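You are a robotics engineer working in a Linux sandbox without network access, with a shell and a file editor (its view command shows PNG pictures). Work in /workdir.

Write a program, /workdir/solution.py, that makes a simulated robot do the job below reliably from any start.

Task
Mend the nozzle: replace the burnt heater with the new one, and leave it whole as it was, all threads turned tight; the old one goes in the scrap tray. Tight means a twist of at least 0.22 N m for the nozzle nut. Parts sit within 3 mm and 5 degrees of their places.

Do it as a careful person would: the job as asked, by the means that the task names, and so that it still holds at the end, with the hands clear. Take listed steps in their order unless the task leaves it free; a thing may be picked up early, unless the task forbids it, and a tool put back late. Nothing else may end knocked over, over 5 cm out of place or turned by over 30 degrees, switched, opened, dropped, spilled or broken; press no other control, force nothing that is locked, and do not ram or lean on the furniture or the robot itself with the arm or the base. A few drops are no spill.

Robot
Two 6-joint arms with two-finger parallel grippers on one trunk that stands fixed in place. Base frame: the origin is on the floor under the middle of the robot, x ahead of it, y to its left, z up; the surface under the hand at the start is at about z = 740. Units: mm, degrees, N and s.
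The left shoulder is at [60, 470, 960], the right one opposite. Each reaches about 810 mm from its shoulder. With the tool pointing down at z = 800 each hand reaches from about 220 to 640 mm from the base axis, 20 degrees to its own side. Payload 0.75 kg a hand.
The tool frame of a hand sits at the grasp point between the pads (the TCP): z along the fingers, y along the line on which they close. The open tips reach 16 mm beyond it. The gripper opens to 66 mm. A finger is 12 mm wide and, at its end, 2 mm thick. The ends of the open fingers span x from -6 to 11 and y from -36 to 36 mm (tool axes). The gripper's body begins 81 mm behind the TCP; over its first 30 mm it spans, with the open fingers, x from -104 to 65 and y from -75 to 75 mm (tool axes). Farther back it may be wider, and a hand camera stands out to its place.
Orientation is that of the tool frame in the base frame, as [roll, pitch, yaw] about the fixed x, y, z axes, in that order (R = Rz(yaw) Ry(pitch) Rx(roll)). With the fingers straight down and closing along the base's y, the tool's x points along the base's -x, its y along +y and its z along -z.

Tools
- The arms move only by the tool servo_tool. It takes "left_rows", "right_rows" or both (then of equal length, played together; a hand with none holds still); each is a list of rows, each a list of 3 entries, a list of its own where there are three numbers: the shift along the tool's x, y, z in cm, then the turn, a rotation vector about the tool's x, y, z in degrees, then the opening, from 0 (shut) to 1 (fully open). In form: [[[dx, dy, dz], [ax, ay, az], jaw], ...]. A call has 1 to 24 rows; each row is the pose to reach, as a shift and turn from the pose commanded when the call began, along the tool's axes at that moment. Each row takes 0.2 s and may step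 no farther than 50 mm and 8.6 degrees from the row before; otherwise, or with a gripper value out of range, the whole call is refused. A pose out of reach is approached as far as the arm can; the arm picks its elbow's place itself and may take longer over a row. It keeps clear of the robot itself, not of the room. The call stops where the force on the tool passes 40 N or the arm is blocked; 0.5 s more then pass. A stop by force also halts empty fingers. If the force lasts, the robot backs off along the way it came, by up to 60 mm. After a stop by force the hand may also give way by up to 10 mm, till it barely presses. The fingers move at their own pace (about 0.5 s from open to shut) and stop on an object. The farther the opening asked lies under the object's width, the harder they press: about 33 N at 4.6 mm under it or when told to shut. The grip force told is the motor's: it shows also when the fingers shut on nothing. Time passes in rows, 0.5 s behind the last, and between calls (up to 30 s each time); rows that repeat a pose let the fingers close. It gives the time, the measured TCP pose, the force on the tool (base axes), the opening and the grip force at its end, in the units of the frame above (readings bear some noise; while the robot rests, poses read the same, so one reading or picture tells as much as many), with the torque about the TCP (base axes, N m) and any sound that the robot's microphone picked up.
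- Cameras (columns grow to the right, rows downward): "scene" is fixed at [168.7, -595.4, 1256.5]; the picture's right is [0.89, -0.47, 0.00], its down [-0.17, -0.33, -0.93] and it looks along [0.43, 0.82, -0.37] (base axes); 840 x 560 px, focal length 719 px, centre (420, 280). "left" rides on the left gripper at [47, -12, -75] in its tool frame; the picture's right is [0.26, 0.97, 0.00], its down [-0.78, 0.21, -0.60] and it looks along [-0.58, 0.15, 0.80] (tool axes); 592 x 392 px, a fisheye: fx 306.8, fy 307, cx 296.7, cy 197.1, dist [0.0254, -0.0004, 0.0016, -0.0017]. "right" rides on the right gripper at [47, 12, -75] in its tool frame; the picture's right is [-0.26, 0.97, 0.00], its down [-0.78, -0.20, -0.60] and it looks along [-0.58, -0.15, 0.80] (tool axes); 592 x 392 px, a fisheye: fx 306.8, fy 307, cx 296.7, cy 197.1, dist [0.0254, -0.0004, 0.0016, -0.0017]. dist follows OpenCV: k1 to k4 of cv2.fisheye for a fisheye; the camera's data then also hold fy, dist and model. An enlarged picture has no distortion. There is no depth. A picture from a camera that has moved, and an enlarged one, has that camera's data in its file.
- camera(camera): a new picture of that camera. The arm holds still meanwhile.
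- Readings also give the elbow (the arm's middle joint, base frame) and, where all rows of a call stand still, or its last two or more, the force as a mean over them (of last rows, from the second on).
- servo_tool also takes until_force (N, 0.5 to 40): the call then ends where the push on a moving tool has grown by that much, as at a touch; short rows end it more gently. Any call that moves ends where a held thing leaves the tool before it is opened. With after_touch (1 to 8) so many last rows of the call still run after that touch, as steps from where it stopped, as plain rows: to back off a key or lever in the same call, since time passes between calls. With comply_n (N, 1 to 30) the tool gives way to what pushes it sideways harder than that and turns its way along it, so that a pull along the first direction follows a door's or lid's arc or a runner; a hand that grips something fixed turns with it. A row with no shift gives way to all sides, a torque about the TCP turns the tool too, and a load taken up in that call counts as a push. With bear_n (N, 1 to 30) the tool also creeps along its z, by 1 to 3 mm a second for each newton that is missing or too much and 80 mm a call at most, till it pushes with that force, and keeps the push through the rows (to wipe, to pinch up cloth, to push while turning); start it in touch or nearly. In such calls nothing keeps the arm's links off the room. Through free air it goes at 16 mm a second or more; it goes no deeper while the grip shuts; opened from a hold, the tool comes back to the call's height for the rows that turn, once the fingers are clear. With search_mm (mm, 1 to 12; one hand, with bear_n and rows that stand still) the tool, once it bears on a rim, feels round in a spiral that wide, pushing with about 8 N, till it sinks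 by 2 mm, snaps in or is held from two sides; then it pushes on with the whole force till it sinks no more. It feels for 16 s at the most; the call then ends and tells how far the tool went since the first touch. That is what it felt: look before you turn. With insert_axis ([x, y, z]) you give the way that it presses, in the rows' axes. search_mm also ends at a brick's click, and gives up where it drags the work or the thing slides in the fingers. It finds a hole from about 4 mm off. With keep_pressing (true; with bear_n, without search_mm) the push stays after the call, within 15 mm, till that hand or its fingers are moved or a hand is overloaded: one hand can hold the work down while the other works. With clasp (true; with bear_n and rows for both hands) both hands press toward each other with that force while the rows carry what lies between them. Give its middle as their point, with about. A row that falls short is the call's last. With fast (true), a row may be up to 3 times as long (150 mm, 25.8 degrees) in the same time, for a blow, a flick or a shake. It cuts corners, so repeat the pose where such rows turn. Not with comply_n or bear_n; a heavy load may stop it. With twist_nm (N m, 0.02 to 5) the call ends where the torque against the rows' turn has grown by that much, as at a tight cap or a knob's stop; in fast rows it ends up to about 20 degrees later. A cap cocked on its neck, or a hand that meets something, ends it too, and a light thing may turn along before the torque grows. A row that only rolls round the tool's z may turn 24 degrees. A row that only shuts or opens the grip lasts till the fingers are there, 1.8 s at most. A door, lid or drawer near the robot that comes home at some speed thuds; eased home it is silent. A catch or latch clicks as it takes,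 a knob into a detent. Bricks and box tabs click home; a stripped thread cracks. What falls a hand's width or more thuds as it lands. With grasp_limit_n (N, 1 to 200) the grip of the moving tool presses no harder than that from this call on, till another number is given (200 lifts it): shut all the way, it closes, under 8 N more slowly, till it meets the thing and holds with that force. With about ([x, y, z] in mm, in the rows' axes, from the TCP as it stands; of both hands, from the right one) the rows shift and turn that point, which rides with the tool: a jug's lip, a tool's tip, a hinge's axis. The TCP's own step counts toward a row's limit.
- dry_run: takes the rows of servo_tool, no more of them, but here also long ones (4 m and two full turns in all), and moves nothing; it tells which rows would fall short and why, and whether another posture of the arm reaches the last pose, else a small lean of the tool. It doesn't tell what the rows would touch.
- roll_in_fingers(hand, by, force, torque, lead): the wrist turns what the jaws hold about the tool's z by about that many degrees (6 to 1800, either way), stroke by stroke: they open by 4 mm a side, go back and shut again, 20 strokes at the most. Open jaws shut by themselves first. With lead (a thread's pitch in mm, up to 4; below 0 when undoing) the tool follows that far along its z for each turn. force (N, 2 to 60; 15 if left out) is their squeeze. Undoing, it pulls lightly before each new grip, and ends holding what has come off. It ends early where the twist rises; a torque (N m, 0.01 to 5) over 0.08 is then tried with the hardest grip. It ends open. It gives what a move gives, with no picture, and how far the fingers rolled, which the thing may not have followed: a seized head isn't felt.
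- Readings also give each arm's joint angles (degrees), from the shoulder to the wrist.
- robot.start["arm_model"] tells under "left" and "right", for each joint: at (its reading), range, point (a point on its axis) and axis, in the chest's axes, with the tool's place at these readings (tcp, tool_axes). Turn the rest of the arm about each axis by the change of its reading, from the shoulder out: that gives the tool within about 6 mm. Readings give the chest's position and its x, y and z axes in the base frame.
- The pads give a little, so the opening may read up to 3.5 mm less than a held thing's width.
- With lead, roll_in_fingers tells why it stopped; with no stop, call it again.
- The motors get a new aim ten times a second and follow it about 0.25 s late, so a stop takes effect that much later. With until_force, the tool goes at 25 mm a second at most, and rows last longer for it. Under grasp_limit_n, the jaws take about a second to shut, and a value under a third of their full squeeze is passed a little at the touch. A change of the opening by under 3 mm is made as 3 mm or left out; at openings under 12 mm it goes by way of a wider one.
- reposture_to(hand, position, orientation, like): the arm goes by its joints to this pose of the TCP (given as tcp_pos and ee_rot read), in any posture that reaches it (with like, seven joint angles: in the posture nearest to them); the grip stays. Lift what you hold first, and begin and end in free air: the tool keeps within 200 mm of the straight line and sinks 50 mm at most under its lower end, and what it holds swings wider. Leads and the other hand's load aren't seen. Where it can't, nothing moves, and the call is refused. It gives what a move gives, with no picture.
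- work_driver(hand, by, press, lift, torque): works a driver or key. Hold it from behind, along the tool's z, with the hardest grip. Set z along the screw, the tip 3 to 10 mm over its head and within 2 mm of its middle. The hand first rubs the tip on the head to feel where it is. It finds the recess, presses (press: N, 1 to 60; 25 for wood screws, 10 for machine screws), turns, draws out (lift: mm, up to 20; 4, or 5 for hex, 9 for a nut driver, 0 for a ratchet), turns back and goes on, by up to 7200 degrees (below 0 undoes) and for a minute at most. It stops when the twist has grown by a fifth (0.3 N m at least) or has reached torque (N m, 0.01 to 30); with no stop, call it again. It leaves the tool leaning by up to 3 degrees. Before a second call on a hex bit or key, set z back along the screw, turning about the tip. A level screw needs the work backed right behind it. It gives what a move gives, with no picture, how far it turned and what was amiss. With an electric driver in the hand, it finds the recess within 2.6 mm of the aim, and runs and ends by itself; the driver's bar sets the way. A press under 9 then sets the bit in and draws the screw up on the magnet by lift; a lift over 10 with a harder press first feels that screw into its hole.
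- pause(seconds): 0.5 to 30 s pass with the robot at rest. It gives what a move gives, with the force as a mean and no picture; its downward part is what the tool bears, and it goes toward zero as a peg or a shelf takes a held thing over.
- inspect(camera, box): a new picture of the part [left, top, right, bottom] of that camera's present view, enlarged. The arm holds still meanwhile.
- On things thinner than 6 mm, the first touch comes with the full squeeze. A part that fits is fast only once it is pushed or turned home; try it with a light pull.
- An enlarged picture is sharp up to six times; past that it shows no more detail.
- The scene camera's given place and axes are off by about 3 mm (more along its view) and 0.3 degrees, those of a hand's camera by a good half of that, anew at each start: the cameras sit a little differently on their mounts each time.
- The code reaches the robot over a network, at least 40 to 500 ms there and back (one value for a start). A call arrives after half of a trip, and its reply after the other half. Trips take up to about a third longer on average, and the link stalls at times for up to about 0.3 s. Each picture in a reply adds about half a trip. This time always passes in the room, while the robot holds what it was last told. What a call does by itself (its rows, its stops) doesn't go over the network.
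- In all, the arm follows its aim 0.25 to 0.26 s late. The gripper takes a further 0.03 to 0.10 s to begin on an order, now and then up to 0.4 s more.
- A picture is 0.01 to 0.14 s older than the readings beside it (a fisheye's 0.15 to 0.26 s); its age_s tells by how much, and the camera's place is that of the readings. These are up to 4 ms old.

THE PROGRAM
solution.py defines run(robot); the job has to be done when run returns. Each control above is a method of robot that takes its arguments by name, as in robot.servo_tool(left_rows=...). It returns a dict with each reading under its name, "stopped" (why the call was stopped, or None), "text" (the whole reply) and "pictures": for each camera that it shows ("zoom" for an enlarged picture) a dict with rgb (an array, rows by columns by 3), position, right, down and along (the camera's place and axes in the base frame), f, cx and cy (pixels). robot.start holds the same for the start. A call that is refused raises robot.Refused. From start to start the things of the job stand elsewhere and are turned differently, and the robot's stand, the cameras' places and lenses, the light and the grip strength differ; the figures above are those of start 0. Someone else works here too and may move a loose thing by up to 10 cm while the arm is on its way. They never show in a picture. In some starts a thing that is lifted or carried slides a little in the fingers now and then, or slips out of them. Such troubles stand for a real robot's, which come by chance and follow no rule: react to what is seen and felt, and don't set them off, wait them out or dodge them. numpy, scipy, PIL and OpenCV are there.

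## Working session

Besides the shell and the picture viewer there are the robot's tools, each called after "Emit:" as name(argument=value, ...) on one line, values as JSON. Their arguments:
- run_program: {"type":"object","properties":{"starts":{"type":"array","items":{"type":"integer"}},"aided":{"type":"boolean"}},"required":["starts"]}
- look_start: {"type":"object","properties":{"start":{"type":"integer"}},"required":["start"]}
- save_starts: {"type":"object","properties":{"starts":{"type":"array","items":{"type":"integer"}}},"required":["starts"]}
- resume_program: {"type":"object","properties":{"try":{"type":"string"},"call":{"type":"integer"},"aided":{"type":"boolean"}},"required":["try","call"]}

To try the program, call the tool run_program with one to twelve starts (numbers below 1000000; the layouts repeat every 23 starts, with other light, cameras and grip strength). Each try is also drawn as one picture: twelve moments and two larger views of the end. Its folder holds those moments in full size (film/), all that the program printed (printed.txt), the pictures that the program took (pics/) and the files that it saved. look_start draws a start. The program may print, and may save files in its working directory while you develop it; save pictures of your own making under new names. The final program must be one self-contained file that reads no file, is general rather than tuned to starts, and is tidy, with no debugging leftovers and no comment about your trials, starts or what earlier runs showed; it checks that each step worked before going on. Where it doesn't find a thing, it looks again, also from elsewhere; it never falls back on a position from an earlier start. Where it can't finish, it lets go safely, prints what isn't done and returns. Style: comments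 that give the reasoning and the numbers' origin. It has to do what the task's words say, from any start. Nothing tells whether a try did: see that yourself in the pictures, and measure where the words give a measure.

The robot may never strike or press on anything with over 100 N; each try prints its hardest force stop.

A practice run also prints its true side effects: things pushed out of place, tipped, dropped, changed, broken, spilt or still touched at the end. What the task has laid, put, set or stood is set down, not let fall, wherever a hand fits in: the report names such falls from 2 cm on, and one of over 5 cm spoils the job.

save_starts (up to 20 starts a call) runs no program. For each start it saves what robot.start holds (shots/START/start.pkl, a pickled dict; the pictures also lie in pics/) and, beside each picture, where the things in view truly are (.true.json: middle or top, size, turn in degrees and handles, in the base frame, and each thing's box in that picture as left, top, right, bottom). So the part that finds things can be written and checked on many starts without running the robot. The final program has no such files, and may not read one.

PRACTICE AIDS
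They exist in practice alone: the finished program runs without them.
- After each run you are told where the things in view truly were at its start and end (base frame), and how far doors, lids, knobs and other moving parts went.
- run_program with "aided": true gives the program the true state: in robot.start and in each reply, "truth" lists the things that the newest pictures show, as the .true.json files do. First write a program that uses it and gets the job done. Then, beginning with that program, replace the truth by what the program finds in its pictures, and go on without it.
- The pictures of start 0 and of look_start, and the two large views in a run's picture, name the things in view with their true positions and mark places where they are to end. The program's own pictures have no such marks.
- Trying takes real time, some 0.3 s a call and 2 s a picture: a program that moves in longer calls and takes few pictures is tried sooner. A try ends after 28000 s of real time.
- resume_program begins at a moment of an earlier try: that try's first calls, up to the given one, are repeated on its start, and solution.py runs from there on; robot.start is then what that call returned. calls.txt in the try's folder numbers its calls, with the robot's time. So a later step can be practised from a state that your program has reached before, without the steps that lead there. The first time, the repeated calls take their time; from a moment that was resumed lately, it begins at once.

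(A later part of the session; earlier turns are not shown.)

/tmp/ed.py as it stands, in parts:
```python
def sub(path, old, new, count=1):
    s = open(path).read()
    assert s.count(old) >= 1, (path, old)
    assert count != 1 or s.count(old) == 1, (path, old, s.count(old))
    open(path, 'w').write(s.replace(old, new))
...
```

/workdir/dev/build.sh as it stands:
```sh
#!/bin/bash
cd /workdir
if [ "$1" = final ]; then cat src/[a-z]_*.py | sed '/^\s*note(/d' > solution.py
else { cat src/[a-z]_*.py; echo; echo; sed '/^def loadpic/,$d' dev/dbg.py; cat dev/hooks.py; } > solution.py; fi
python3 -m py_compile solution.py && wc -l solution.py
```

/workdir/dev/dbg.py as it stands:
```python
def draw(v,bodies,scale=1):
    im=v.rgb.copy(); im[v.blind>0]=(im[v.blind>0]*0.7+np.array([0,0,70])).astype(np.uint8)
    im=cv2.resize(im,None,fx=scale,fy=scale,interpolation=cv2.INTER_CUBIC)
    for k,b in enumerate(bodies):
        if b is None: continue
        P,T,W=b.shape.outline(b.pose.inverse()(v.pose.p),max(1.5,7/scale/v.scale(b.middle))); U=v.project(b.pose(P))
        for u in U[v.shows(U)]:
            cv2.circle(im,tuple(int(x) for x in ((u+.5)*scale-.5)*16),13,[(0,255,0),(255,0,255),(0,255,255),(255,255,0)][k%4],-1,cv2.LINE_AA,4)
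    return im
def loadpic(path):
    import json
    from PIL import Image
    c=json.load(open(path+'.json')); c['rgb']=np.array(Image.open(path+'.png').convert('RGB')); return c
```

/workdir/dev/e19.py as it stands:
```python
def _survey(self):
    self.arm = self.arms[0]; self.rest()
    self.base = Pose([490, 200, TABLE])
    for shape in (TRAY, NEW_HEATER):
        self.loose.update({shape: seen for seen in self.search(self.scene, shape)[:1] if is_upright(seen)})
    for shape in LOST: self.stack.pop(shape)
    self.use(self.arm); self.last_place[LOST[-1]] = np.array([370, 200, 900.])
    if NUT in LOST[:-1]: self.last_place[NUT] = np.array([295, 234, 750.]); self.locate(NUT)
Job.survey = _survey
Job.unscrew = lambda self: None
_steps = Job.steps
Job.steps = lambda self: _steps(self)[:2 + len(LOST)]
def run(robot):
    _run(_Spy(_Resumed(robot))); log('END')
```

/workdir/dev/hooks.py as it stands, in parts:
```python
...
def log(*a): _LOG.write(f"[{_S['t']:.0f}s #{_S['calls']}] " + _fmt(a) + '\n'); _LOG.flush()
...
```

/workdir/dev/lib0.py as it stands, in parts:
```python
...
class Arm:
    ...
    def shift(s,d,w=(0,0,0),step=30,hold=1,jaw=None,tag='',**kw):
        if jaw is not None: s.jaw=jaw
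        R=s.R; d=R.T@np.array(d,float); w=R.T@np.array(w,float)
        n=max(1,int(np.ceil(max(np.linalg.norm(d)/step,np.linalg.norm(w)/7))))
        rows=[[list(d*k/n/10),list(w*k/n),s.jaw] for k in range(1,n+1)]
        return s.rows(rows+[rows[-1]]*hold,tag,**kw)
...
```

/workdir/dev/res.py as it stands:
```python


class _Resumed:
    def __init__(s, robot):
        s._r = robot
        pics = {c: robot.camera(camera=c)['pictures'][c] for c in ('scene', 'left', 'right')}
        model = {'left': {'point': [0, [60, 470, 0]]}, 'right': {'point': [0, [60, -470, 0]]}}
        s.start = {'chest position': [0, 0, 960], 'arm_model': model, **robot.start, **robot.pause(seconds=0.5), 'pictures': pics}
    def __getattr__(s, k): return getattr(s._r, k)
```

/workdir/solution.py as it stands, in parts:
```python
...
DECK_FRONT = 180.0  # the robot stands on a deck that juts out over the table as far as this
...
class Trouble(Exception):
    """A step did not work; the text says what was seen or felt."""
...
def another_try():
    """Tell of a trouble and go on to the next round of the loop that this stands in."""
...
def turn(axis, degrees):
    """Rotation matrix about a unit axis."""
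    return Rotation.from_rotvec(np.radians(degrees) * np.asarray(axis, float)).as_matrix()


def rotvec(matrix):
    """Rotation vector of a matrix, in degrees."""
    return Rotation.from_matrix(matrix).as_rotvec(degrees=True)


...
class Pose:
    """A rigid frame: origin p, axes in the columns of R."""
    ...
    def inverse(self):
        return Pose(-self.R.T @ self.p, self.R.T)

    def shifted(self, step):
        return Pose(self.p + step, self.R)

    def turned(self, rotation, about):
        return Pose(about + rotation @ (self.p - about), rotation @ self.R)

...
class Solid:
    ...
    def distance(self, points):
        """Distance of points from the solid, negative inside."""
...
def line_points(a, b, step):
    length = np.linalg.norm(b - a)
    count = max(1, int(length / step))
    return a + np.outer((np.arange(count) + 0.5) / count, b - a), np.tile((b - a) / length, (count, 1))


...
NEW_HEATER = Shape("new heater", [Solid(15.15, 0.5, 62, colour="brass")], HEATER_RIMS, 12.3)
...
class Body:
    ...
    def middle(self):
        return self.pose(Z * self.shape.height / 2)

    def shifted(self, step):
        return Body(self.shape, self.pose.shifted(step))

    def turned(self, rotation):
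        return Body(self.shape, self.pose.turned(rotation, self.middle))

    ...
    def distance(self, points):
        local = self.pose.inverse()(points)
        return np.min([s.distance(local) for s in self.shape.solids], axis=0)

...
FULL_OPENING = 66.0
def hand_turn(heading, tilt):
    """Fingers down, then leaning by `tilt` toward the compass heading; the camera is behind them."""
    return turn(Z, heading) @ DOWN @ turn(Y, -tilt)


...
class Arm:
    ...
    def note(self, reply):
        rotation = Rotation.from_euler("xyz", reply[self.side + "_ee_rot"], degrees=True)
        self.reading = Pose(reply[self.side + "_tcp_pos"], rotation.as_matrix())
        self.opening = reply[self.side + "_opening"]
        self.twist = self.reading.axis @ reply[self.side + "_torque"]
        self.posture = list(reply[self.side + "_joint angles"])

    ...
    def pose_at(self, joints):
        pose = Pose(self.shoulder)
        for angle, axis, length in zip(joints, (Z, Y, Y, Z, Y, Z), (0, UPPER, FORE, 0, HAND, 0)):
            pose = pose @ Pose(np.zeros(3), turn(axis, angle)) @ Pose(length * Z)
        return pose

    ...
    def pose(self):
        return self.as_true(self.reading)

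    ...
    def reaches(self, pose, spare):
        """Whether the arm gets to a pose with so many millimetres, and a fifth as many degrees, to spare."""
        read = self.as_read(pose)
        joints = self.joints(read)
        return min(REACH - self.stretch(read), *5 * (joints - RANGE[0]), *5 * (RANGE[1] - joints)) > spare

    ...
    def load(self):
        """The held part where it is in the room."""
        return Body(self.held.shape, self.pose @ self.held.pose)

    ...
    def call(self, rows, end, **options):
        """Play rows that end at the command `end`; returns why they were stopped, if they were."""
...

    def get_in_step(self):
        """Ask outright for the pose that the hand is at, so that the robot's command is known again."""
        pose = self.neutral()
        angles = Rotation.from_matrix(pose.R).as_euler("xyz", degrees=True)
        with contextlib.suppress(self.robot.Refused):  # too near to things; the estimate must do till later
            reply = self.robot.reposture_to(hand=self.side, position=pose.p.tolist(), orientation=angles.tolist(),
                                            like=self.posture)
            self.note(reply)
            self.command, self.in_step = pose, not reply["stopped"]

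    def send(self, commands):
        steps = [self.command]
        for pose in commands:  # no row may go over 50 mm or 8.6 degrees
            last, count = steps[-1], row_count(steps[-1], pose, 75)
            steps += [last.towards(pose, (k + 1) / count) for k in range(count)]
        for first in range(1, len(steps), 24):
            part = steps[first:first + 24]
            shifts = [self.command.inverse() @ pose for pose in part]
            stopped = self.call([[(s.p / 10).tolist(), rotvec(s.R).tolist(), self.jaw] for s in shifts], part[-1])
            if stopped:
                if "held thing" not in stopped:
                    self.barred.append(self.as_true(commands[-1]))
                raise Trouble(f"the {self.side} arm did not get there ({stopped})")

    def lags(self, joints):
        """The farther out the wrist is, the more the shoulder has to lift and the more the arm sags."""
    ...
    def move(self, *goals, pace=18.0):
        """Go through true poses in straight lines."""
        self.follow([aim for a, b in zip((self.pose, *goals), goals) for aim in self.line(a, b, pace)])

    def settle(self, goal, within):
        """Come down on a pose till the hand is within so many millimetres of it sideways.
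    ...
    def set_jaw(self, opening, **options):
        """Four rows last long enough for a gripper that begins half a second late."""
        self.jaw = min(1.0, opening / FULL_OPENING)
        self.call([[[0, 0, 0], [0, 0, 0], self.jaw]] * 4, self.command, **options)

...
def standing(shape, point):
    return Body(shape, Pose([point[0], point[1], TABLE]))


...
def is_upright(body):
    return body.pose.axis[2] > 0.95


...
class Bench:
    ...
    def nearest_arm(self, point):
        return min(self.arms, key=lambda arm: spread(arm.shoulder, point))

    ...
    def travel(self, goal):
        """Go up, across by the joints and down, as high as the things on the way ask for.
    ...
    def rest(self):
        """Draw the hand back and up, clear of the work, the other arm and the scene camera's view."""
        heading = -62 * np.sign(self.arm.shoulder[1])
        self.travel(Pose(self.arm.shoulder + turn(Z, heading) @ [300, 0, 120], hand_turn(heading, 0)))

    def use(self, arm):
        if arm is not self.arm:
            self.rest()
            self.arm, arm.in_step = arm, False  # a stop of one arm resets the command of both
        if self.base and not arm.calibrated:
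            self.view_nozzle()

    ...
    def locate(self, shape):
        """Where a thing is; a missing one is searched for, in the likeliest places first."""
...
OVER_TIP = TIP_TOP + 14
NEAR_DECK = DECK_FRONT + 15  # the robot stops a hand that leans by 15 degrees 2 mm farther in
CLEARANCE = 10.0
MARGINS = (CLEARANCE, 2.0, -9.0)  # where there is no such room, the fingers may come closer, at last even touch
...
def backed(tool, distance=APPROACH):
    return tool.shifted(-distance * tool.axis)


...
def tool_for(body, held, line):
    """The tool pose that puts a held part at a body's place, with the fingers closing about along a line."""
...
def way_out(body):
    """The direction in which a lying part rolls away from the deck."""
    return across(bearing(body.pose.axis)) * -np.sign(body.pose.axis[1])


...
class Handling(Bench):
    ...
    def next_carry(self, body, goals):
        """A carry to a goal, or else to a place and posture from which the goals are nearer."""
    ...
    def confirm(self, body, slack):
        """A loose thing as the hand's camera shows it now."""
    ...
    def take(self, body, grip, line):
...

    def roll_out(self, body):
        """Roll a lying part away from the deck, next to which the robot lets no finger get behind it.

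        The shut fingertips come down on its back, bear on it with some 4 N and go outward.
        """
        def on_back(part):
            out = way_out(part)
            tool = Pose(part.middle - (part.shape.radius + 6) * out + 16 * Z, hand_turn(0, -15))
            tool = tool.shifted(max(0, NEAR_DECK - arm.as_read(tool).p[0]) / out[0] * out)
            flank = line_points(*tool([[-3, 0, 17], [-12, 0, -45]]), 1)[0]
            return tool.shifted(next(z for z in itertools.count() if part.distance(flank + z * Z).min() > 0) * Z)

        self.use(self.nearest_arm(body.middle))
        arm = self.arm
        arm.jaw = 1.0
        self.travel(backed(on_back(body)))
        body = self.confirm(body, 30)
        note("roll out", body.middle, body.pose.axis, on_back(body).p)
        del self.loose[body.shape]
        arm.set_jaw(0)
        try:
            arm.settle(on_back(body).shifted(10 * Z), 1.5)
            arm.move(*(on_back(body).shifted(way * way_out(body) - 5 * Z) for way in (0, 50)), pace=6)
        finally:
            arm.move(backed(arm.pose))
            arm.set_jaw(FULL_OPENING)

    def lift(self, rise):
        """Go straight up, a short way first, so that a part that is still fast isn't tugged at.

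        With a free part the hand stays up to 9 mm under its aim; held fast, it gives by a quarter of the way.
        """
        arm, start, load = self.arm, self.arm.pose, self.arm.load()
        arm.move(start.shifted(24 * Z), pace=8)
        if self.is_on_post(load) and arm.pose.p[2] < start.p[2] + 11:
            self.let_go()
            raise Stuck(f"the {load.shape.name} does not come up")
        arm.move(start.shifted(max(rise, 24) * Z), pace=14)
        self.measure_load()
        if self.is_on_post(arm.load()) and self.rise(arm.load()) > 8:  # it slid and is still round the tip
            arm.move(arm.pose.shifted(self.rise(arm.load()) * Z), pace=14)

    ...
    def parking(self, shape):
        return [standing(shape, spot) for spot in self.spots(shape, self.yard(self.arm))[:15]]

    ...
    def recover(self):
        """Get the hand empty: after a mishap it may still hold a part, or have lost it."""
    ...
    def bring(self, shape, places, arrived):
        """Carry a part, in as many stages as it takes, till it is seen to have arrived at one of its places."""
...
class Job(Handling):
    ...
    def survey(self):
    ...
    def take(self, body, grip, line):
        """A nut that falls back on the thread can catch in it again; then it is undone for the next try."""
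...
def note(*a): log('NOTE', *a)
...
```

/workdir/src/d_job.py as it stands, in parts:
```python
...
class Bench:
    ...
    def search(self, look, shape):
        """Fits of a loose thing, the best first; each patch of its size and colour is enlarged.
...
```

```bash
cd /workdir; cat /tmp/ed.py; python3 - <<'EOF'
exec(open('/tmp/ed.py').read())
s = open(E).read()
a = s.index("    def roll_out(self, body):"); b = s.index("    def lift(self, rise):")
s = s[:a] + '''    def on_back(self, body):
        """The pose at which the shut fingertips meet a lying part as far behind its axis as they may, and how far."""
        for behind, tilt in itertools.product(np.arange(body.shape.radius + 6, 0, -3), (-18, -30)):
            tool = backed(Pose(body.middle - behind * way_out(body), hand_turn(0, tilt)), 17)
            flank = line_points(*tool([[-3, 0, 17], [-12, 0, -45]]), 1)[0]
            tool = tool.shifted(next(z for z in itertools.count() if body.distance(flank + z * Z).min() > 0) * Z)
            if self.arm.reaches(tool, 0) and self.arm.is_allowed(tool.shifted(-5 * Z - 2 * X)):
                return tool, behind
        raise Trouble(f"the fingers can't get behind the {body.shape.name}")

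    def roll_out(self, body):
        """Roll a lying part away from the deck, next to which the open hand has no room.

        The fingertips bear on it with some 4 N and go outward.  It follows at half their pace, so they stop
        when they are just past its top: on its front they would press it back.
        """
        self.use(self.nearest_arm(body.middle))
        arm, over = self.arm, Pose(body.middle + 100 * Z, hand_turn(0, -18))
        arm.jaw = 1.0
        self.travel(over.shifted(max(15, DECK_FRONT + 40 - over.p[0]) * X))
        body = self.confirm(body, 30)
        del self.loose[body.shape]
        tool, behind = self.on_back(body)
        note("roll out", body.middle, body.pose.axis, tool.p, tool.axis, behind)
        arm.set_jaw(0)
        try:
            arm.settle(tool.shifted(10 * Z), 1.5)
            arm.move(*(tool.shifted(way * way_out(body) - 5 * Z) for way in (0, 2 * behind + 10)), pace=6)
        finally:
            arm.move(backed(arm.pose))
            arm.set_jaw(FULL_OPENING)

''' + s[b:]
s = s.replace("NEAR_DECK = DECK_FRONT + 15  # the robot stops a hand that leans by 15 degrees 2 mm farther in\n", "")
open(E, 'w').write(s)
sub(C, '''    def get_in_step(self):''', '''    def rows(self, commands):
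        shifts = [self.command.inverse() @ pose for pose in commands]
        return [[(shift.p / 10).tolist(), rotvec(shift.R).tolist(), self.jaw] for shift in shifts]

    def is_allowed(self, pose):
        """Whether the robot, which keeps its hands off its own body, would follow the commands for a pose."""
        aim = self.aim(pose)
        rows = self.rows([self.pose_at(aim + lag) for lag in self.lags(aim)])
        return "fall short" not in self.robot.dry_run(**{self.side + "_rows": rows})["text"]

    def get_in_step(self):''')
sub(C, '''            shifts = [self.command.inverse() @ pose for pose in part]
            stopped = self.call([[(s.p / 10).tolist(), rotvec(s.R).tolist(), self.jaw] for s in shifts], part[-1])
''', '''            stopped = self.call(self.rows(part), part[-1])
''')
EOF
dev/build.sh; cat dev/res.py dev/e19.py >> solution.py; echo "LOST = [NUT, COVER]" >> solution.py; grep -n NEAR_DECK solution.py
```

```text
def sub(path, old, new, count=1):
    s = open(path).read()
    assert s.count(old) >= 1, (path, old)
    assert count != 1 or s.count(old) == 1, (path, old, s.count(old))
    open(path, 'w').write(s.replace(old, new))
A, B, C, D, E = ['/workdir/src/' + n for n in ('a_geometry.py', 'b_vision.py', 'c_arm.py', 'd_job.py', 'e_steps.py')]
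2012 solution.py
```

Emit:
resume_program(try="033_start280", call=195)

```text
start 280: the program ran to its end; ended at 1237 s after 271 calls; force stops 0; side effects: none; picture: runs/037_start280/film.png
truly, at the start (base frame, mm): insulating ring middle [490.0, 200.0, 787.0], turned -90.0 degrees; new heater middle [616.0, 153.0, 771.0], turned 48.0 degrees; cover tube middle [490.0, 200.0, 825.0], turned -90.0 degrees; copper tip middle [490.0, 200.0, 877.0], turned -90.0 degrees; nozzle nut middle [490.0, 200.0, 872.0], turned -90.0 degrees; scrap top [560.0, -40.0, 744.0], turned -90.0 degrees; geared core middle [360.0, 580.0, 780.0], turned -81.0 degrees; scrap tray middle [560.0, -40.0, 757.0], turned -90.0 degrees
truly, at the end (base frame, mm): insulating ring middle [490.0, 200.0, 787.0], turned -90.0 degrees; new heater middle [616.0, 153.0, 771.0], turned 48.0 degrees; cover tube middle [344.0, 151.0, 773.0], turned -21.0 degrees; copper tip middle [490.0, 200.0, 877.0], turned -90.0 degrees; nozzle nut middle [295.0, 234.0, 753.0], turned -79.0 degrees; burnt heater middle [490.0, 200.0, 823.0], turned -90.0 degrees; scrap top [560.0, -40.0, 744.0], turned -90.0 degrees
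Trying again, since the left arm did not get there (stopped in row 9 (left hand): the held thing left the tool; the commanded pose is now the measured one).
Done: the heater is replaced and the nut is tight.
```

```bash
cd /workdir; grep -v "fit f" runs/037_start280/log.txt | grep -E "NOTE|TEXT|STOP|roll_out|held" | cut -c1-250 | head -60
```

```text
[682s #60]   follow roll_out<bring 65 at [220.52 -13.28 860.51] miss [-0.53  0.37 -0.95] way [-1  1  1  1 -1 -1] lag [-0.06 -0.15 -0.12  0.08  0.08  0.01]
[682s #62] TEXT ["right hand would fall short: row 1, 2 (row 1: the arm would meet the robot's body; short by 9.0 mm and 0.0 degrees; no clear posture reaches the last pose from here)"]
[682s #63] TEXT ["right hand would fall short: row 1, 2 (row 1: the arm would meet the robot's body; short by 4.0 mm and 1.0 degrees; no clear posture reaches the last pose from here)"]
[682s #64] TEXT ["right hand would fall short: row 2 (row 2: the arm would meet the robot's body; short by 27.0 mm and 3.0 degrees; no clear posture reaches the last pose from here)"]
[682s #65] TEXT ["right hand would fall short: row 2 (row 2: the arm would meet the robot's body; short by 22.0 mm and 3.0 degrees; no clear posture reaches the last pose from here)"]
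[682s #66] TEXT ["right hand would fall short: row 2 (row 2: the arm would meet the robot's body; short by 18.0 mm and 2.0 degrees; no clear posture reaches the last pose from here)"]
[682s #67] TEXT ["right hand would fall short: row 2 (row 2: the arm would meet the robot's body; short by 14.0 mm and 2.0 degrees; no clear posture reaches the last pose from here)"]
[682s #68] TEXT ["right hand would fall short: row 2 (row 2: the arm would meet the robot's body; short by 12.0 mm and 2.0 degrees; no clear posture reaches the last pose from here)"]
[682s #69] NOTE roll out [203.65 -20.06 751.4 ] [-0.47  0.88 -0.01] [197.91 -27.58 781.12] [-0.5   0.   -0.87] 16.10
[692s #71]   follow settle<roll_out 15 at [198.03 -27.33 791.31] miss [-0.28  0.04 -0.19] way [-1  1  1  1 -1 -1] lag [-0.2  -0.29  0.04  0.36 -0.1  -0.31]
[696s #72]   follow roll_out<bring 16 at [233.54  -6.6  778.11] miss [-0.59 -2.05 -1.99] way [-1  1 -1 -1  1  1] lag [-0.27 -0.24 -0.68 -0.22  0.04  0.32]
[699s #73]   follow roll_out<bring 7 at [270.65  -5.94 842.31] miss [-0.44 -0.78  0.68] way [-1  1 -1 -1  1  1] lag [-0.23 -0.57 -0.56  0.1   0.2   0.05]
[791s #100]   follow roll_out<bring 65 at [259.05  10.23 858.88] miss [-0.21 -1.46 -0.85] way [ 1  1  1 -1 -1  1] lag [ 0.13 -0.26  0.04 -0.44 -0.19  0.22]
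[791s #102] NOTE roll out [241.83  12.02 756.37] [-0.56  0.83  0.01] [226.33  -2.11 772.54] [-0.31  0.   -0.95] 25.10
[800s #104]   follow settle<roll_out 17 at [227.06  -1.41 782.78] miss [ 0.42 -0.92 -0.24] way [-1  1  1 -1 -1 -1] lag [-0.09 -0.29 -0.17 -0.38 -0.1  -0.23]
[805s #105]   follow roll_out<bring 20 at [274.91  28.71 773.08] miss [-2.23  2.41 -5.54] way [ 1 -1  1  1  1  1] lag [ 0.36 -2.01  0.16  0.31 -0.08  0.11]
[808s #106]   follow roll_out<bring 7 at [298.77  29.48 843.88] miss [-0.19 -0.73  0.54] way [ 1 -1 -1  1  1 -1] lag [ 0.05 -2.88 -0.41  0.09 -0.12 -0.46]
[1007s #187] NOTE bring cover tube left tilt 90.00 from [298.01  49.22 756.83] [-0.75  0.67  0.  ] to [437.96 354.75 759.1 ] [0.87 0.5  0.  ]
[1037s #197]   held [ 9.53  0.3  12.22] axis [89.94  0.03] was [10.41  0.36 10.72] [89.76  0.16] opening 37.20
[1050s #200]   held [ 9.53  0.3  12.26] axis [89.96  0.04] was [ 9.53  0.3  12.22] [89.94  0.03] opening 37.20
[1056s #201] STOPPED stopped in row 9 (left hand): the held thing left the tool; the commanded pose is now the measured one ['left_ft_force: [-4.2, 0.2, 13.3]', 'left_opening: 3.6', 'left_gripper_force: 0.7', 'right_ft_force: [1.6, 0.4, -0.1]', 'righ
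[1056s #201] NOTE TROUBLE the left arm did not get there (stopped in row 9 (left hand): the held thing left the tool; the commanded pose is now the measured one)
[1154s #240] NOTE bring cover tube left tilt 42.00 from [432.71 353.79 754.6 ] [0.86 0.51 0.05] to [337.96 154.75 773.5 ] [0. 0. 1.]
[1186s #252]   held [0.19 0.36 8.74] axis [42.61 -0.3 ] was [ 0.74 -0.19  8.46] [42.32 -0.  ] opening 36.80
[1203s #256]   held [ 0.75  0.27 10.03] axis [39.6  -0.17] was [0.19 0.36 8.74] [42.61 -0.3 ] opening 36.80
```

```bash
cd /workdir; cat dev/e13.py; echo ------; cat dev/e16.py; grep -c "" runs/037_start280/log.txt
```

```text
# random mishaps in the whole job
_C = dict(rng=None, plan=None, left=4, k=0)
_take = Handling.take
def take(self, body, grip, line):
    if _C['rng'] is None: _C['rng'] = np.random.default_rng(int(np.asarray(self.robot.start['pictures']['scene']['rgb']).astype(np.int64).sum()))
    rng = _C['rng']; _C['plan'] = None; _C['k'] = 0
    if _C['left'] and is_upright(body) and rng.random() < 0.55:
        _C['left'] -= 1
        _C['plan'] = ('slide', rng.uniform(0.5, 0.95)) if rng.random() < 0.3 else ('drop', rng.choice([1, 1, 2, 2, 2, 2, 3, 4]), rng.uniform(0.1, 1))
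    _C['job'] = self
    _take(self, body, grip, line)
Handling.take = take
_send = Arm.send
def send(self, commands):
    plan = _C['plan']
    if plan and self.holds() and self.jaw == 0 and len(commands) > 1:
        k = _C['k']; _C['k'] += 1; shape = self.held.shape
        if plan[0] == 'slide':
            _C['plan'] = None; by = plan[1] * (shape.height - GRIP_HEIGHT[shape] + 15)
            note('INJECT slide', shape.name, by)
            self.set_jaw(2 * shape.radius + 6); self.move(self.pose.shifted(by * Z), pace=8); self.set_jaw(0)
            return
        if k == plan[1]:
            _C['plan'] = None
            _send(self, commands[:max(1, int(plan[2] * len(commands)))])
            note('INJECT drop', shape.name, self.load().pose.p - _C['job'].base.p)
            self.set_jaw(2 * shape.radius + 8); self.set_jaw(0)
            raise Trouble('injected')
    _send(self, commands)
Arm.send = send
------


# each part is dropped once just over the tip
_C = dict(rng=None, done=set())
_take = Handling.take
def take(self, body, grip, line):
    if _C['rng'] is None: _C['rng'] = np.random.default_rng(int(np.asarray(self.robot.start['pictures']['scene']['rgb']).astype(np.int64).sum()))
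    rng = _C['rng']; _take(self, body, grip, line)
    if self.is_on_post(body) and body.shape not in _C['done']:
        _C['done'].add(body.shape); arm = self.arm
        off = rng.uniform(6, 16) * turn(Z, arm.heading(self.base.p) + 180 + rng.uniform(-70, 70)) @ X
        arm.move(arm.pose.shifted(off + rng.uniform(-4, 8) * Z), pace=8)
        note('INJECT drop', body.shape.name, arm.load().pose.p - self.base.p)
        arm.set_jaw(2 * body.shape.radius + 12); arm.set_jaw(0)
        raise Trouble('injected')
Handling.take = take
_steps = Job.steps
Job.steps = lambda self: _steps(self)[:5]
261
```

```bash
cd /workdir; python3 - <<'EOF'
import glob, re, numpy as np
def vec(s): return np.array([float(x) for x in s.split()])
for f in sorted(glob.glob('runs/*/log.txt')):
    L = open(f).read().split('\n')
    for i, l in enumerate(L):
        nat = 'STOPPED' in l and 'held thing' in l
        inj = 'INJECT drop' in l
        if not (nat or inj): continue
        prev = next((p for p in L[i::-1] if 'follow' in p), '')
        br = next((p for p in L[i::-1] if 'NOTE bring' in p), '')
        nxt = next((p for p in L[i:] if 'NOTE bring' in p), '')
        m = re.search(r'at \[([^\]]*)\]', prev); who = re.search(r'follow (\S+)', prev)
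        t = re.search(r' to \[([^\]]*)\]', br); n = re.search(r'bring (\w+ \w+).* from \[([^\]]*)\] \[([^\]]*)\]', nxt)
        aft = next((p for p in L[i:] if 'follow' in p), '')
        if nat and m and n and t: print(f[5:18], 'NAT', re.search(r'row (\d+)', l).group(1), who.group(1), vec(m.group(1)).round(), '->', vec(t.group(1)).round(), '|', n.group(1), vec(n.group(2)).round(), vec(n.group(3)).round(1))
        if inj and n: print(f[5:18], 'inj', l.split('drop')[1], '|', n.group(1), vec(n.group(2)).round(), vec(n.group(3)).round(1), vec(m.group(1)).round() if m else '')
EOF
```

```text
015_start6/lo NAT 1 lift<take [365.  28. 829.] -> [ 572. -119.  775.] | burnt heater [365.  20. 775.] [ 0. -0.  1.]
016_start11/l NAT 14 lift<take [485.  95. 847.] -> [350.  69. 774.] | cover tube [487.  95. 826.] [0. 0. 1.]
016_start16/l NAT 6 lift<take [325. 155. 826.] -> [575. -66. 775.] | burnt heater [265. 202. 758.] [-0.6  0.8 -0. ]
016_start7/lo NAT 6 lift<take [ 326. -160.  827.] -> [ 493. -145.  826.] | cover tube [ 300. -104.  756.] [-0.4  0.9  0. ]
020_start100/ NAT 18 lift<take [472. 112. 824.] -> [357. -30. 771.] | new heater [369.  17. 760.] [ 0.3  1.  -0. ]
020_start110/ NAT 6 lift<take [362. 205. 773.] -> [490. 201. 878.] | nozzle nut [370. 216. 753.] [0. 0. 1.]
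021_start121/ NAT 17 lift<take [493.  96. 945.] -> [328. 119. 774.] | burnt heater [491.  96. 823.] [0. 0. 1.]
022_start122/ inj  nozzle nut [-105.84  -78.69  185.8 ] | cover tube [ 492. -147.  826.] [0. 0. 1.] [ 492. -145.  926.]
022_start122/ inj  burnt heater [  70.5  -203.79  178.72] | new heater [529. 100. 768.] [ 0. -0.  1.] [ 491. -147.  944.]
022_start161/ inj  cover tube [-44.52 138.43 186.09] | cover tube [443. 342. 758.] [-0.8  0.5  0. ] [488. 200. 947.]
022_start161/ inj  burnt heater [  70.94 -200.07  180.55] | burnt heater [ 708. -456.  784.] [ 0. -0.  1.] [489. 201. 945.]
022_start162/ inj  nozzle nut [ -0.95   1.85 145.23] | nozzle nut [486.  98. 878.] [0. 0. 1.] [486.  98. 896.]
022_start162/ inj  nozzle nut [-110.03   95.48   25.09] | nozzle nut [353. 197. 752.] [-0.  0.  1.] [376. 193. 774.]
022_start163/ inj  new heater [ 10.16 112.49  90.61] | new heater [482.  46. 755.] [-0.4  0.9 -0. ] [554.  42. 813.]
022_start163/ NAT 7 lift<take [ 327. -125.  826.] -> [ 491. -102.  826.] | cover tube [ 332. -133.  771.] [0. 0. 1.]
022_start164/ inj  nozzle nut [-114.43   99.34   43.02] | nozzle nut [352. 221. 760.] [-0.7  0.7  0. ] [378. 203. 813.]
022_start164/ inj  cover tube [-190.99   48.29  179.74] | burnt heater [490. 104. 823.] [0. 0. 1.] [492. 105. 945.]
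022_start164/ inj  burnt heater [-131.34  -70.7   156.46] | burnt heater [250.  32. 754.] [-0.6  0.8 -0. ] [491. 106. 942.]
022_start166/ NAT 10 lift<take [328. 100. 826.] -> [490. 104. 826.] | cover tube [305. 155. 764.] [-0.3  1.  -0. ]
022_start168/ NAT 6 lift<take [ 488. -148.  898.] -> [ 370. -212.  752.] | nozzle nut [ 490. -147.  877.] [0. 0. 1.]
022_start168/ inj  nozzle nut [  0.36  -1.26 165.18] | nozzle nut [ 490. -147.  878.] [0. 0. 1.] [ 489. -148.  897.]
022_start168/ inj  nozzle nut [ -1.46  -1.04 137.71] | nozzle nut [ 490. -147.  877.] [0. 0. 1.] [ 488. -148.  897.]
022_start168/ NAT 7 lift<take [ 488. -148.  897.] -> [ 370. -212.  752.] | nozzle nut [ 490. -147.  877.] [0. 0. 1.]
022_start168/ NAT 8 lift<take [ 487. -149.  889.] -> [ 370. -212.  752.] | nozzle nut [ 490. -147.  877.] [0. 0. 1.]
022_start168/ inj  nozzle nut [ -3.95  -4.07 133.27] | nozzle nut [ 490. -147.  877.] [0. 0. 1.] [ 488. -149.  888.]
022_start168/ NAT 9 lift<take [ 489. -148.  890.] -> [ 370. -212.  752.] | nozzle nut [ 490. -147.  877.] [0. 0. 1.]
022_start168/ NAT 5 lift<take [ 487. -153.  903.] -> [ 370. -212.  752.] | nozzle nut [ 490. -147.  877.] [0. 0. 1.]
022_start169/ NAT 7 lift<take [475. 113. 822.] -> [360. -30. 771.] | new heater [447. 150. 758.] [-0.5  0.9 -0. ]
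022_start171/ inj  new heater [-95.67 -77.63  12.57] | new heater [445. 332. 772.] [0. 0. 1.] [448.  69. 792.]
022_start171/ NAT 6 lift<take [445. 331. 795.] -> [543. 149. 823.] | new heater [450. 340. 774.] [-0. -0.  1.]
022_start171/ inj  new heater [-49.44 127.8  179.83] | new heater [430. 502. 756.] [ 1. -0.  0.] [451. 333. 825.]
022_start171/ NAT 9 stand<bring [441. 332. 820.] -> [443. 332. 755.] | new heater [445. 334. 757.] [0.9 0.5 0. ]
022_start171/ inj  new heater [  1.81 157.31  26.21] | new heater [488. 309. 757.] [1.  0.1 0. ] [545. 306. 794.]
022_start171/ inj  new heater [-137.33 -122.64   12.95] | new heater [377.  53. 757.] [-0.8  0.6 -0. ] [407.  24. 792.]
022_start171/ NAT 6 lift<take [448. 341. 775.] -> [543. 307. 771.] | new heater [381. 443. 757.] [0.7 0.7 0. ]
022_start172/ inj  new heater [-70.21 118.45  48.01] | new heater [386. 295. 753.] [1. 0. 0.] [420. 211. 824.]
025_start167/ inj  nozzle nut [-114.79   98.5    23.07] | cover tube [493.  97. 826.] [0. 0. 1.] [378. 194. 812.]
025_start167/ inj  burnt heater [   4.63 -127.54   91.89] | burnt heater [480. -67. 759.] [ 0.3  1.  -0. ] [332. 118. 815.]
025_start167/ inj  nozzle nut [-59.49 244.97  49.13] | nozzle nut [412. 328. 758.] [-0.8 -0.7  0. ] [435. 340. 805.]
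025_start168/ inj  cover tube [ -1.37   0.95 161.09] | cover tube [ 490. -147.  824.] [0. 0. 1.] [ 489. -149.  853.]
025_start168/ inj  cover tube [-2.18 -1.75 78.49] | burnt heater [ 490. -147.  823.] [0. 0. 1.] [ 488. -149.  852.]
025_start168/ inj  new heater [-132.24  100.31   34.94] | new heater [255. -30. 756.] [ 0.6  0.8 -0. ] [358. -45. 799.]
025_start168/ inj  new heater [-132.92  129.32   32.8 ] | new heater [327. -59. 755.] [0.5 0.9 0. ] [357. -16. 800.]
025_start169/ NAT 21 lift<take [ 490. -100.  964.] -> [ 326. -122.  774.] | cover tube [ 398. -132.  758.] [ 0.9 -0.4  0. ]
025_start169/ inj  new heater [-138.01   28.25   64.61] | new heater [363. -34. 759.] [ 0.4  0.9 -0. ] [476. 113. 823.]
025_start170/ inj  nozzle nut [ -0.91   0.5  145.84] | nozzle nut [489.  98. 877.] [0. 0. 1.] [489.  99. 906.]
025_start170/ inj  nozzle nut [  0.35   0.13 145.37] | nozzle nut [489.  98. 878.] [0. 0. 1.] [490.  98. 906.]
025_start170/ NAT 1 lift<take [490.  98. 906.] -> [376. 196. 752.] | nozzle nut [489.  98. 878.] [0. 0. 1.]
025_start170/ inj  cover tube [-41.26  -0.06 180.19] | cover tube [291.  87. 761.] [ 1. -0.  0.] [489.  99. 946.]
025_start170/ NAT 7 lift<take [289.  84. 811.] -> [451. 371. 759.] | burnt heater [489.  98. 823.] [0. 0. 1.]
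025_start170/ inj  burnt heater [  68.12 -240.58   26.68] | burnt heater [ 423. -181.  771.] [ 0. -0.  1.] [ 560. -148.  834.]
025_start171/ inj  new heater [-95.62 -76.9   21.29] | new heater [431. 100. 753.] [-0.6  0.8 -0. ] [448.  70. 800.]
025_start171/ inj  cover tube [-130.74   10.56  180.39] | cover tube [361. 175. 761.] [-1.   0.2  0. ] [345. 183. 826.]
025_start171/ NAT 7 settle<take [354. 174. 771.] -> [443. 357. 759.] | cover tube [376. 178. 761.] [-1.   0.2  0. ]
025_start171/ inj  cover tube [-195.07   28.07   25.94] | cover tube [326. 202. 760.] [-0.8  0.6  0. ] [349. 176. 806.]
025_start171/ inj  cover tube [-206.51  -60.85   22.6 ] | cover tube [306.  96. 760.] [-1.   0.3  0. ] [336.  89. 806.]
025_start171/ NAT 7 lift<take [420. 230. 806.] -> [543. 149. 878.] | nozzle nut [420. 235. 754.] [-0.   0.1  1. ]
025_start178/ inj  nozzle nut [-115.66  -97.49  134.04] | cover tube [ 490. -108.  826.] [0. 0. 1.] [ 488. -112.  922.]
025_start178/ inj  cover tube [ -67.4  -146.86    6.19] | burnt heater [ 490. -108.  823.] [0. 0. 1.] [ 424. -255.  796.]
025_start178/ inj  cover tube [-83.25  14.   197.54] | cover tube [ 391. -120.  763.] [-0.3 -0.9 -0. ] [ 299. -106.  824.]
025_start186/ inj  new heater [ 58.1  142.74  91.01] | new heater [523.  77. 757.] [-0.4  0.9 -0. ] [553.  41. 814.]
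025_start191/ NAT 9 lift<take [ 490. -147.  927.] -> [ 371. -238.  752.] | nozzle nut [ 325. -247.  751.] [-0.  0. -1.]
025_start191/ inj  cover tube [ -0.61   1.92 164.5 ] | cover tube [ 491. -148.  824.] [0. 0. 1.] [ 491. -148.  854.]
025_start191/ inj  cover tube [ -67.13 -136.17  182.78] | cover tube [ 286. -410.  759.] [0.7 0.7 0. ] [ 491. -146.  947.]
025_start191/ inj  new heater [-146.34   61.82   64.72] | new heater [ 363. -122.  757.] [-0.4  0.9 -0. ] [529.  99. 818.]
025_start192/ inj  new heater [-130.74   94.05    1.52] | new heater [374. 178. 772.] [-0. -0.  1.] [357.  -3. 790.]
025_start192/ inj  new heater [-102.73   59.86  189.38] | new heater [361. -68. 754.] [0.8 0.7 0. ] [352. -24. 818.]
025_start192/ inj  new heater [   3.51 -129.61  182.31] | new heater [ 425. -294.  755.] [ 0.8  0.7 -0. ] [ 425. -393.  823.]
026_start173/ inj  nozzle nut [-32.88   5.32 188.55] | nozzle nut [389. 200. 749.] [-0. -0. -1.] [489. 200. 927.]
026_start173/ inj  burnt heater [  0.06   0.55 157.8 ] | burnt heater [490. 198. 824.] [0. 0. 1.] [491. 198. 851.]
026_start173/ NAT 9 lift<take [491. 198. 853.] -> [561. -10. 775.] | burnt heater [490. 198. 824.] [0. 0. 1.]
026_start173/ inj  burnt heater [  65.4  -211.93    4.27] | burnt heater [468. 451. 764.] [0. 0. 1.] [556. -13. 793.]
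026_start174/ inj  nozzle nut [-114.14   99.55   51.35] | cover tube [491.  96. 826.] [0. 0. 1.] [379. 194. 814.]
026_start174/ inj  cover tube [-1.31  0.8  78.21] | burnt heater [491.  96. 823.] [0. 0. 1.] [492.  97. 853.]
026_start174/ NAT 7 lift<take [327. 116. 815.] -> [ 562. -148.  775.] | burnt heater [326. 109. 772.] [ 0. -0.  1.]
026_start174/ inj  burnt heater [-166.39   11.31   15.51] | burnt heater [311.  77. 755.] [ 0.4  0.9 -0. ] [324. 109. 795.]
026_start175/ inj  nozzle nut [-112.73  123.59   42.08] | cover tube [488.  95. 826.] [0. 0. 1.] [376. 218. 816.]
026_start175/ inj  cover tube [  3.49  48.47 178.66] | cover tube [471. 432. 757.] [-0.4  0.9  0. ] [487.  96. 943.]
026_start175/ inj  cover tube [ -1.39   0.41 158.51] | nozzle nut [367. 248. 753.] [-0.  0.  1.] [489.  96. 954.]
026_start176/ inj  nozzle nut [ -0.42   1.49 156.02] | nozzle nut [487.  95. 878.] [0. 0. 1.] [488.  97. 904.]
026_start176/ inj  cover tube [-87.94 199.58  61.6 ] | cover tube [359. 332. 754.] [-0.6  0.8 -0. ] [488.  97. 944.]
026_start176/ inj  cover tube [-161.33 -166.57   37.62] | cover tube [326. -28. 760.] [-0.1  1.  -0. ] [325. -71. 799.]
026_start176/ inj  cover tube [-84.4  204.41  21.64] | cover tube [377. 321. 756.] [-0.8  0.6  0. ] [406. 299. 804.]
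026_start177/ inj  cover tube [ -4.04  21.06 182.87] | cover tube [452. 295. 772.] [-0. -0. -1.] [489. 199. 948.]
026_start177/ inj  burnt heater [ -0.85   1.56 181.55] | burnt heater [490. 199. 823.] [0. 0. 1.] [490. 199. 945.]
026_start180/ NAT 16 lift<take [487. 199. 926.] -> [362. 203. 752.] | nozzle nut [421. 136. 750.] [ 0.  0. -1.]
026_start185/ inj  burnt heater [-132.56  -96.71   25.11] | burnt heater [330. -23. 758.] [ 0.7  0.7 -0. ] [356.   3. 799.]
026_start185/ NAT 5 lift<take [393. -55. 791.] -> [ 556. -143.  775.] | burnt heater [403. -46. 757.] [ 1.  -0.1 -0. ]
026_start185/ inj  nozzle nut [-112.85   98.08   45.44] | nozzle nut [365. 215. 749.] [0. 0. 1.] [374. 195. 801.]
026_start186/ inj  new heater [ 55.64 145.62  91.29] | new heater [509.  72. 757.] [-0.7  0.8 -0. ] [551.  42. 812.]
026_start186/ inj  cover tube [ -1.2   -0.7  172.01] | nozzle nut [ 378. -196.  753.] [-0.  0.  1.] [ 325. -124.  824.]
026_start187/ inj  cover tube [ -0.67   0.98 159.71] | cover tube [490. 105. 825.] [0. 0. 1.] [489. 106. 852.]
026_start187/ inj  cover tube [ -1.07   0.83 118.21] | nozzle nut [376. 200. 753.] [0. 0. 1.] [490. 105. 940.]
026_start191/ inj  cover tube [ -2.22   1.28 163.8 ] | cover tube [ 492. -148.  825.] [0. 0. 1.] [ 491. -148.  853.]
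026_start191/ inj  cover tube [-165.63  -12.65  182.91] | cover tube [ 275. -226.  759.] [-0.6 -0.8 -0. ] [ 490. -148.  947.]
026_start191/ NAT 5 lift<take [ 363. -123.  786.] -> [ 396. -338.  774.] | cover tube [ 382. -148.  756.] [-0.  1.  0.]
026_start191/ inj  new heater [-180.11  179.89   65.18] | new heater [267.  15. 759.] [ 0.9  0.3 -0. ] [530. 100. 819.]
028_start20/l NAT 7 lift<take [337.  85. 821.] -> [605. -96. 775.] | burnt heater [338.  46. 756.] [ 0.1  1.  -0. ]
029_start240/ NAT 7 lift<take [445.  72. 821.] -> [540. 149. 823.] | new heater [386. 178. 757.] [ 0.7  0.7 -0. ]
030_start241/ inj  nozzle nut [ -2.47   7.76 163.07] | nozzle nut [486.  94. 878.] [0. 0. 1.] [485. 102. 923.]
030_start241/ inj  cover tube [-11.44   1.61 156.14] | cover tube [486.  94. 826.] [0. 0. 1.] [477.  95. 940.]
030_start241/ inj  burnt heater [-17.69  -1.24 157.05] | burnt heater [414. 109. 760.] [ 1.  -0.   0.2] [470.  92. 938.]
030_start242/ inj  nozzle nut [ -2.36   6.7  167.86] | nozzle nut [490. 205. 883.] [-0.1  0.4  0.9] [487. 206. 928.]
030_start242/ inj  cover tube [ -9.79  -0.87 159.64] | cover tube [474. 216. 890.] [-0.6  0.4  0.7] [482. 198. 940.]
030_start242/ inj  burnt heater [-15.2    0.56 161.81] | burnt heater [391. 249. 753.] [ 1.  -0.2 -0. ] [475. 200. 941.]
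030_start243/ inj  nozzle nut [ -3.03   8.86 168.53] | nozzle nut [487.  98. 881.] [0. 0. 1.] [486. 107. 929.]
030_start243/ inj  cover tube [  0.61   5.16 160.88] | cover tube [487.  98. 825.] [0. 0. 1.] [489. 104. 944.]
030_start243/ inj  burnt heater [-12.8   -2.02 165.6 ] | burnt heater [487.  98. 857.] [0. 0. 1.] [476.  96. 944.]
030_start245/ inj  nozzle nut [-13.73  -0.78 165.58] | nozzle nut [421. 113. 748.] [-0.  0. -1.] [476.  95. 925.]
030_start245/ inj  cover tube [-12.7   -3.35 155.48] | cover tube [491.  98. 826.] [0. 0. 1.] [477.  93. 939.]
030_start245/ inj  burnt heater [ -7.03   8.85 156.82] | burnt heater [491.  98. 824.] [0. 0. 1.] [483. 104. 937.]
030_start246/ inj  nozzle nut [ -0.32   8.84 161.21] | nozzle nut [489. 199. 877.] [0. 0. 1.] [489. 207. 922.]
030_start246/ inj  cover tube [-14.57   8.51 168.41] | cover tube [197. 232. 759.] [ 0.9 -0.4 -0. ] [474. 207. 953.]
030_start246/ inj  burnt heater [-13.73   4.55 167.44] | burnt heater [322. 293. 755.] [-0.9  0.5 -0. ] [477. 202. 950.]
030_start247/ inj  nozzle nut [ -0.55 -12.67 156.  ] | nozzle nut [ 497. -291.  764.] [-0.  1. -0.] [ 494. -117.  915.]
030_start248/ inj  nozzle nut [ -6.55  12.82 163.47] | cover tube [493. 200. 826.] [0. 0. 1.] [486. 212. 923.]
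030_start248/ inj  cover tube [ -7.05   8.45 158.46] | cover tube [473. 180. 899.] [-0.4 -0.9  0.2] [486. 207. 940.]
030_start249/ NAT 5 lift<take [487. 198. 905.] -> [362. 202. 752.] | nozzle nut [488. 197. 878.] [0. 0. 1.]
030_start250/ inj  nozzle nut [ -8.98   0.17 161.73] | nozzle nut [535. 148. 883.] [-0.4 -0.   0.9] [532. 146. 923.]
030_start250/ inj  cover tube [ -8.8    4.5  158.62] | cover tube [268. 279. 755.] [-0.9 -0.5 -0. ] [531. 150. 941.]
030_start250/ inj  burnt heater [ -2.99  15.84 157.5 ] | burnt heater [542.  97. 764.] [1.  0.  0.2] [538. 162. 937.]
030_start251/ inj  nozzle nut [-11.04   5.26 165.03] | nozzle nut [309. 310. 749.] [-0.  0. -1.] [483. 200. 925.]
030_start251/ inj  cover tube [ -5.56  15.47 161.05] | cover tube [494. 196. 826.] [0. 0. 1.] [489. 209. 943.]
030_start251/ inj  burnt heater [-15.42   0.9  162.78] | burnt heater [430. 151. 761.] [0.9 0.4 0.2] [480. 196. 943.]
030_start252/ inj  nozzle nut [ -5.29   7.36 159.19] | nozzle nut [485. 101. 883.] [-0.3  0.4  0.9] [483. 104. 919.]
030_start252/ inj  cover tube [ -8.14   7.6  152.37] | cover tube [475. 109. 892.] [-0.5  0.5  0.7] [480. 105. 935.]
030_start252/ inj  burnt heater [-12.86  -1.12 157.16] | burnt heater [410. 201. 753.] [ 0.5  0.9 -0. ] [476.  96. 937.]
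037_start280/ NAT 9 stand<bring [437. 355. 826.] -> [438. 355. 759.] | cover tube [433. 354. 755.] [0.9 0.5 0. ]
```

```bash
cd /workdir; cat > dev/e20.py <<'EOF'


# the new heater is left by the deck, in several postures, and fetched again
def _run(robot):
    job = Job(robot); job.survey()
    rng = np.random.default_rng(int(np.asarray(robot.start['pictures']['scene']['rgb']).astype(np.int64).sum()))
    shape = NEW_HEATER
    for k in range(3):
        try:
            body = job.locate(shape)
            carry = job.next_carry(body, job.parking(shape))
            job.use(carry.arm); job.take(carry.body, carry.grip, carry.line); arm = job.arm
        except Trouble as t:
            note('SETUP failed', t); job.recover(); continue
        y = np.sign(arm.shoulder[1]) * rng.uniform(-60, 340); x = rng.uniform(200, 245)
        lean, a = (0, 0) if rng.random() < 0.25 else (38, rng.uniform(0, 360))
        for x in np.arange(x, 330, 5):
            place = standing(shape, [x, y]).turned(turn(turn(Z, a) @ Y, lean)).shifted((8 if lean else 5) * Z)
            tools = [tool_for(place, arm.held, line) for line in (-Y, Y)]
            tools = [t for t in tools if arm.reaches(t, 3) and arm.reaches(t.shifted(90 * Z + 30 * X), 0)]
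            if tools:
                with another_try():
                    job.travel(tools[0].shifted(90 * Z + 30 * X))
                    if arm.is_allowed(tools[0].shifted(-3 * X)): break
        with another_try():
            arm.move(tools[0].shifted(10 * Z), tools[0], pace=10)
        note('INJECT drop', shape.name, arm.load().middle, arm.load().pose.axis)
        job.last_place[shape] = arm.load().middle; arm.held = None
        arm.set_jaw(2 * shape.radius + 12)
        with another_try(): arm.move(backed(arm.pose))
        try:
            job.bring(shape, job.parking, lambda body: is_upright(body) and body.middle[0] > 290)
            print('round', k, 'OK'); note('ROUND OK')
        except Trouble as t:
            print('round', k, 'FAILED', t); note('ROUND FAILED', t); break
    job.recover(); job.rest()
EOF
dev/build.sh; cat dev/e20.py >> solution.py; python3 -m py_compile solution.py
```

```text
2012 solution.py
```

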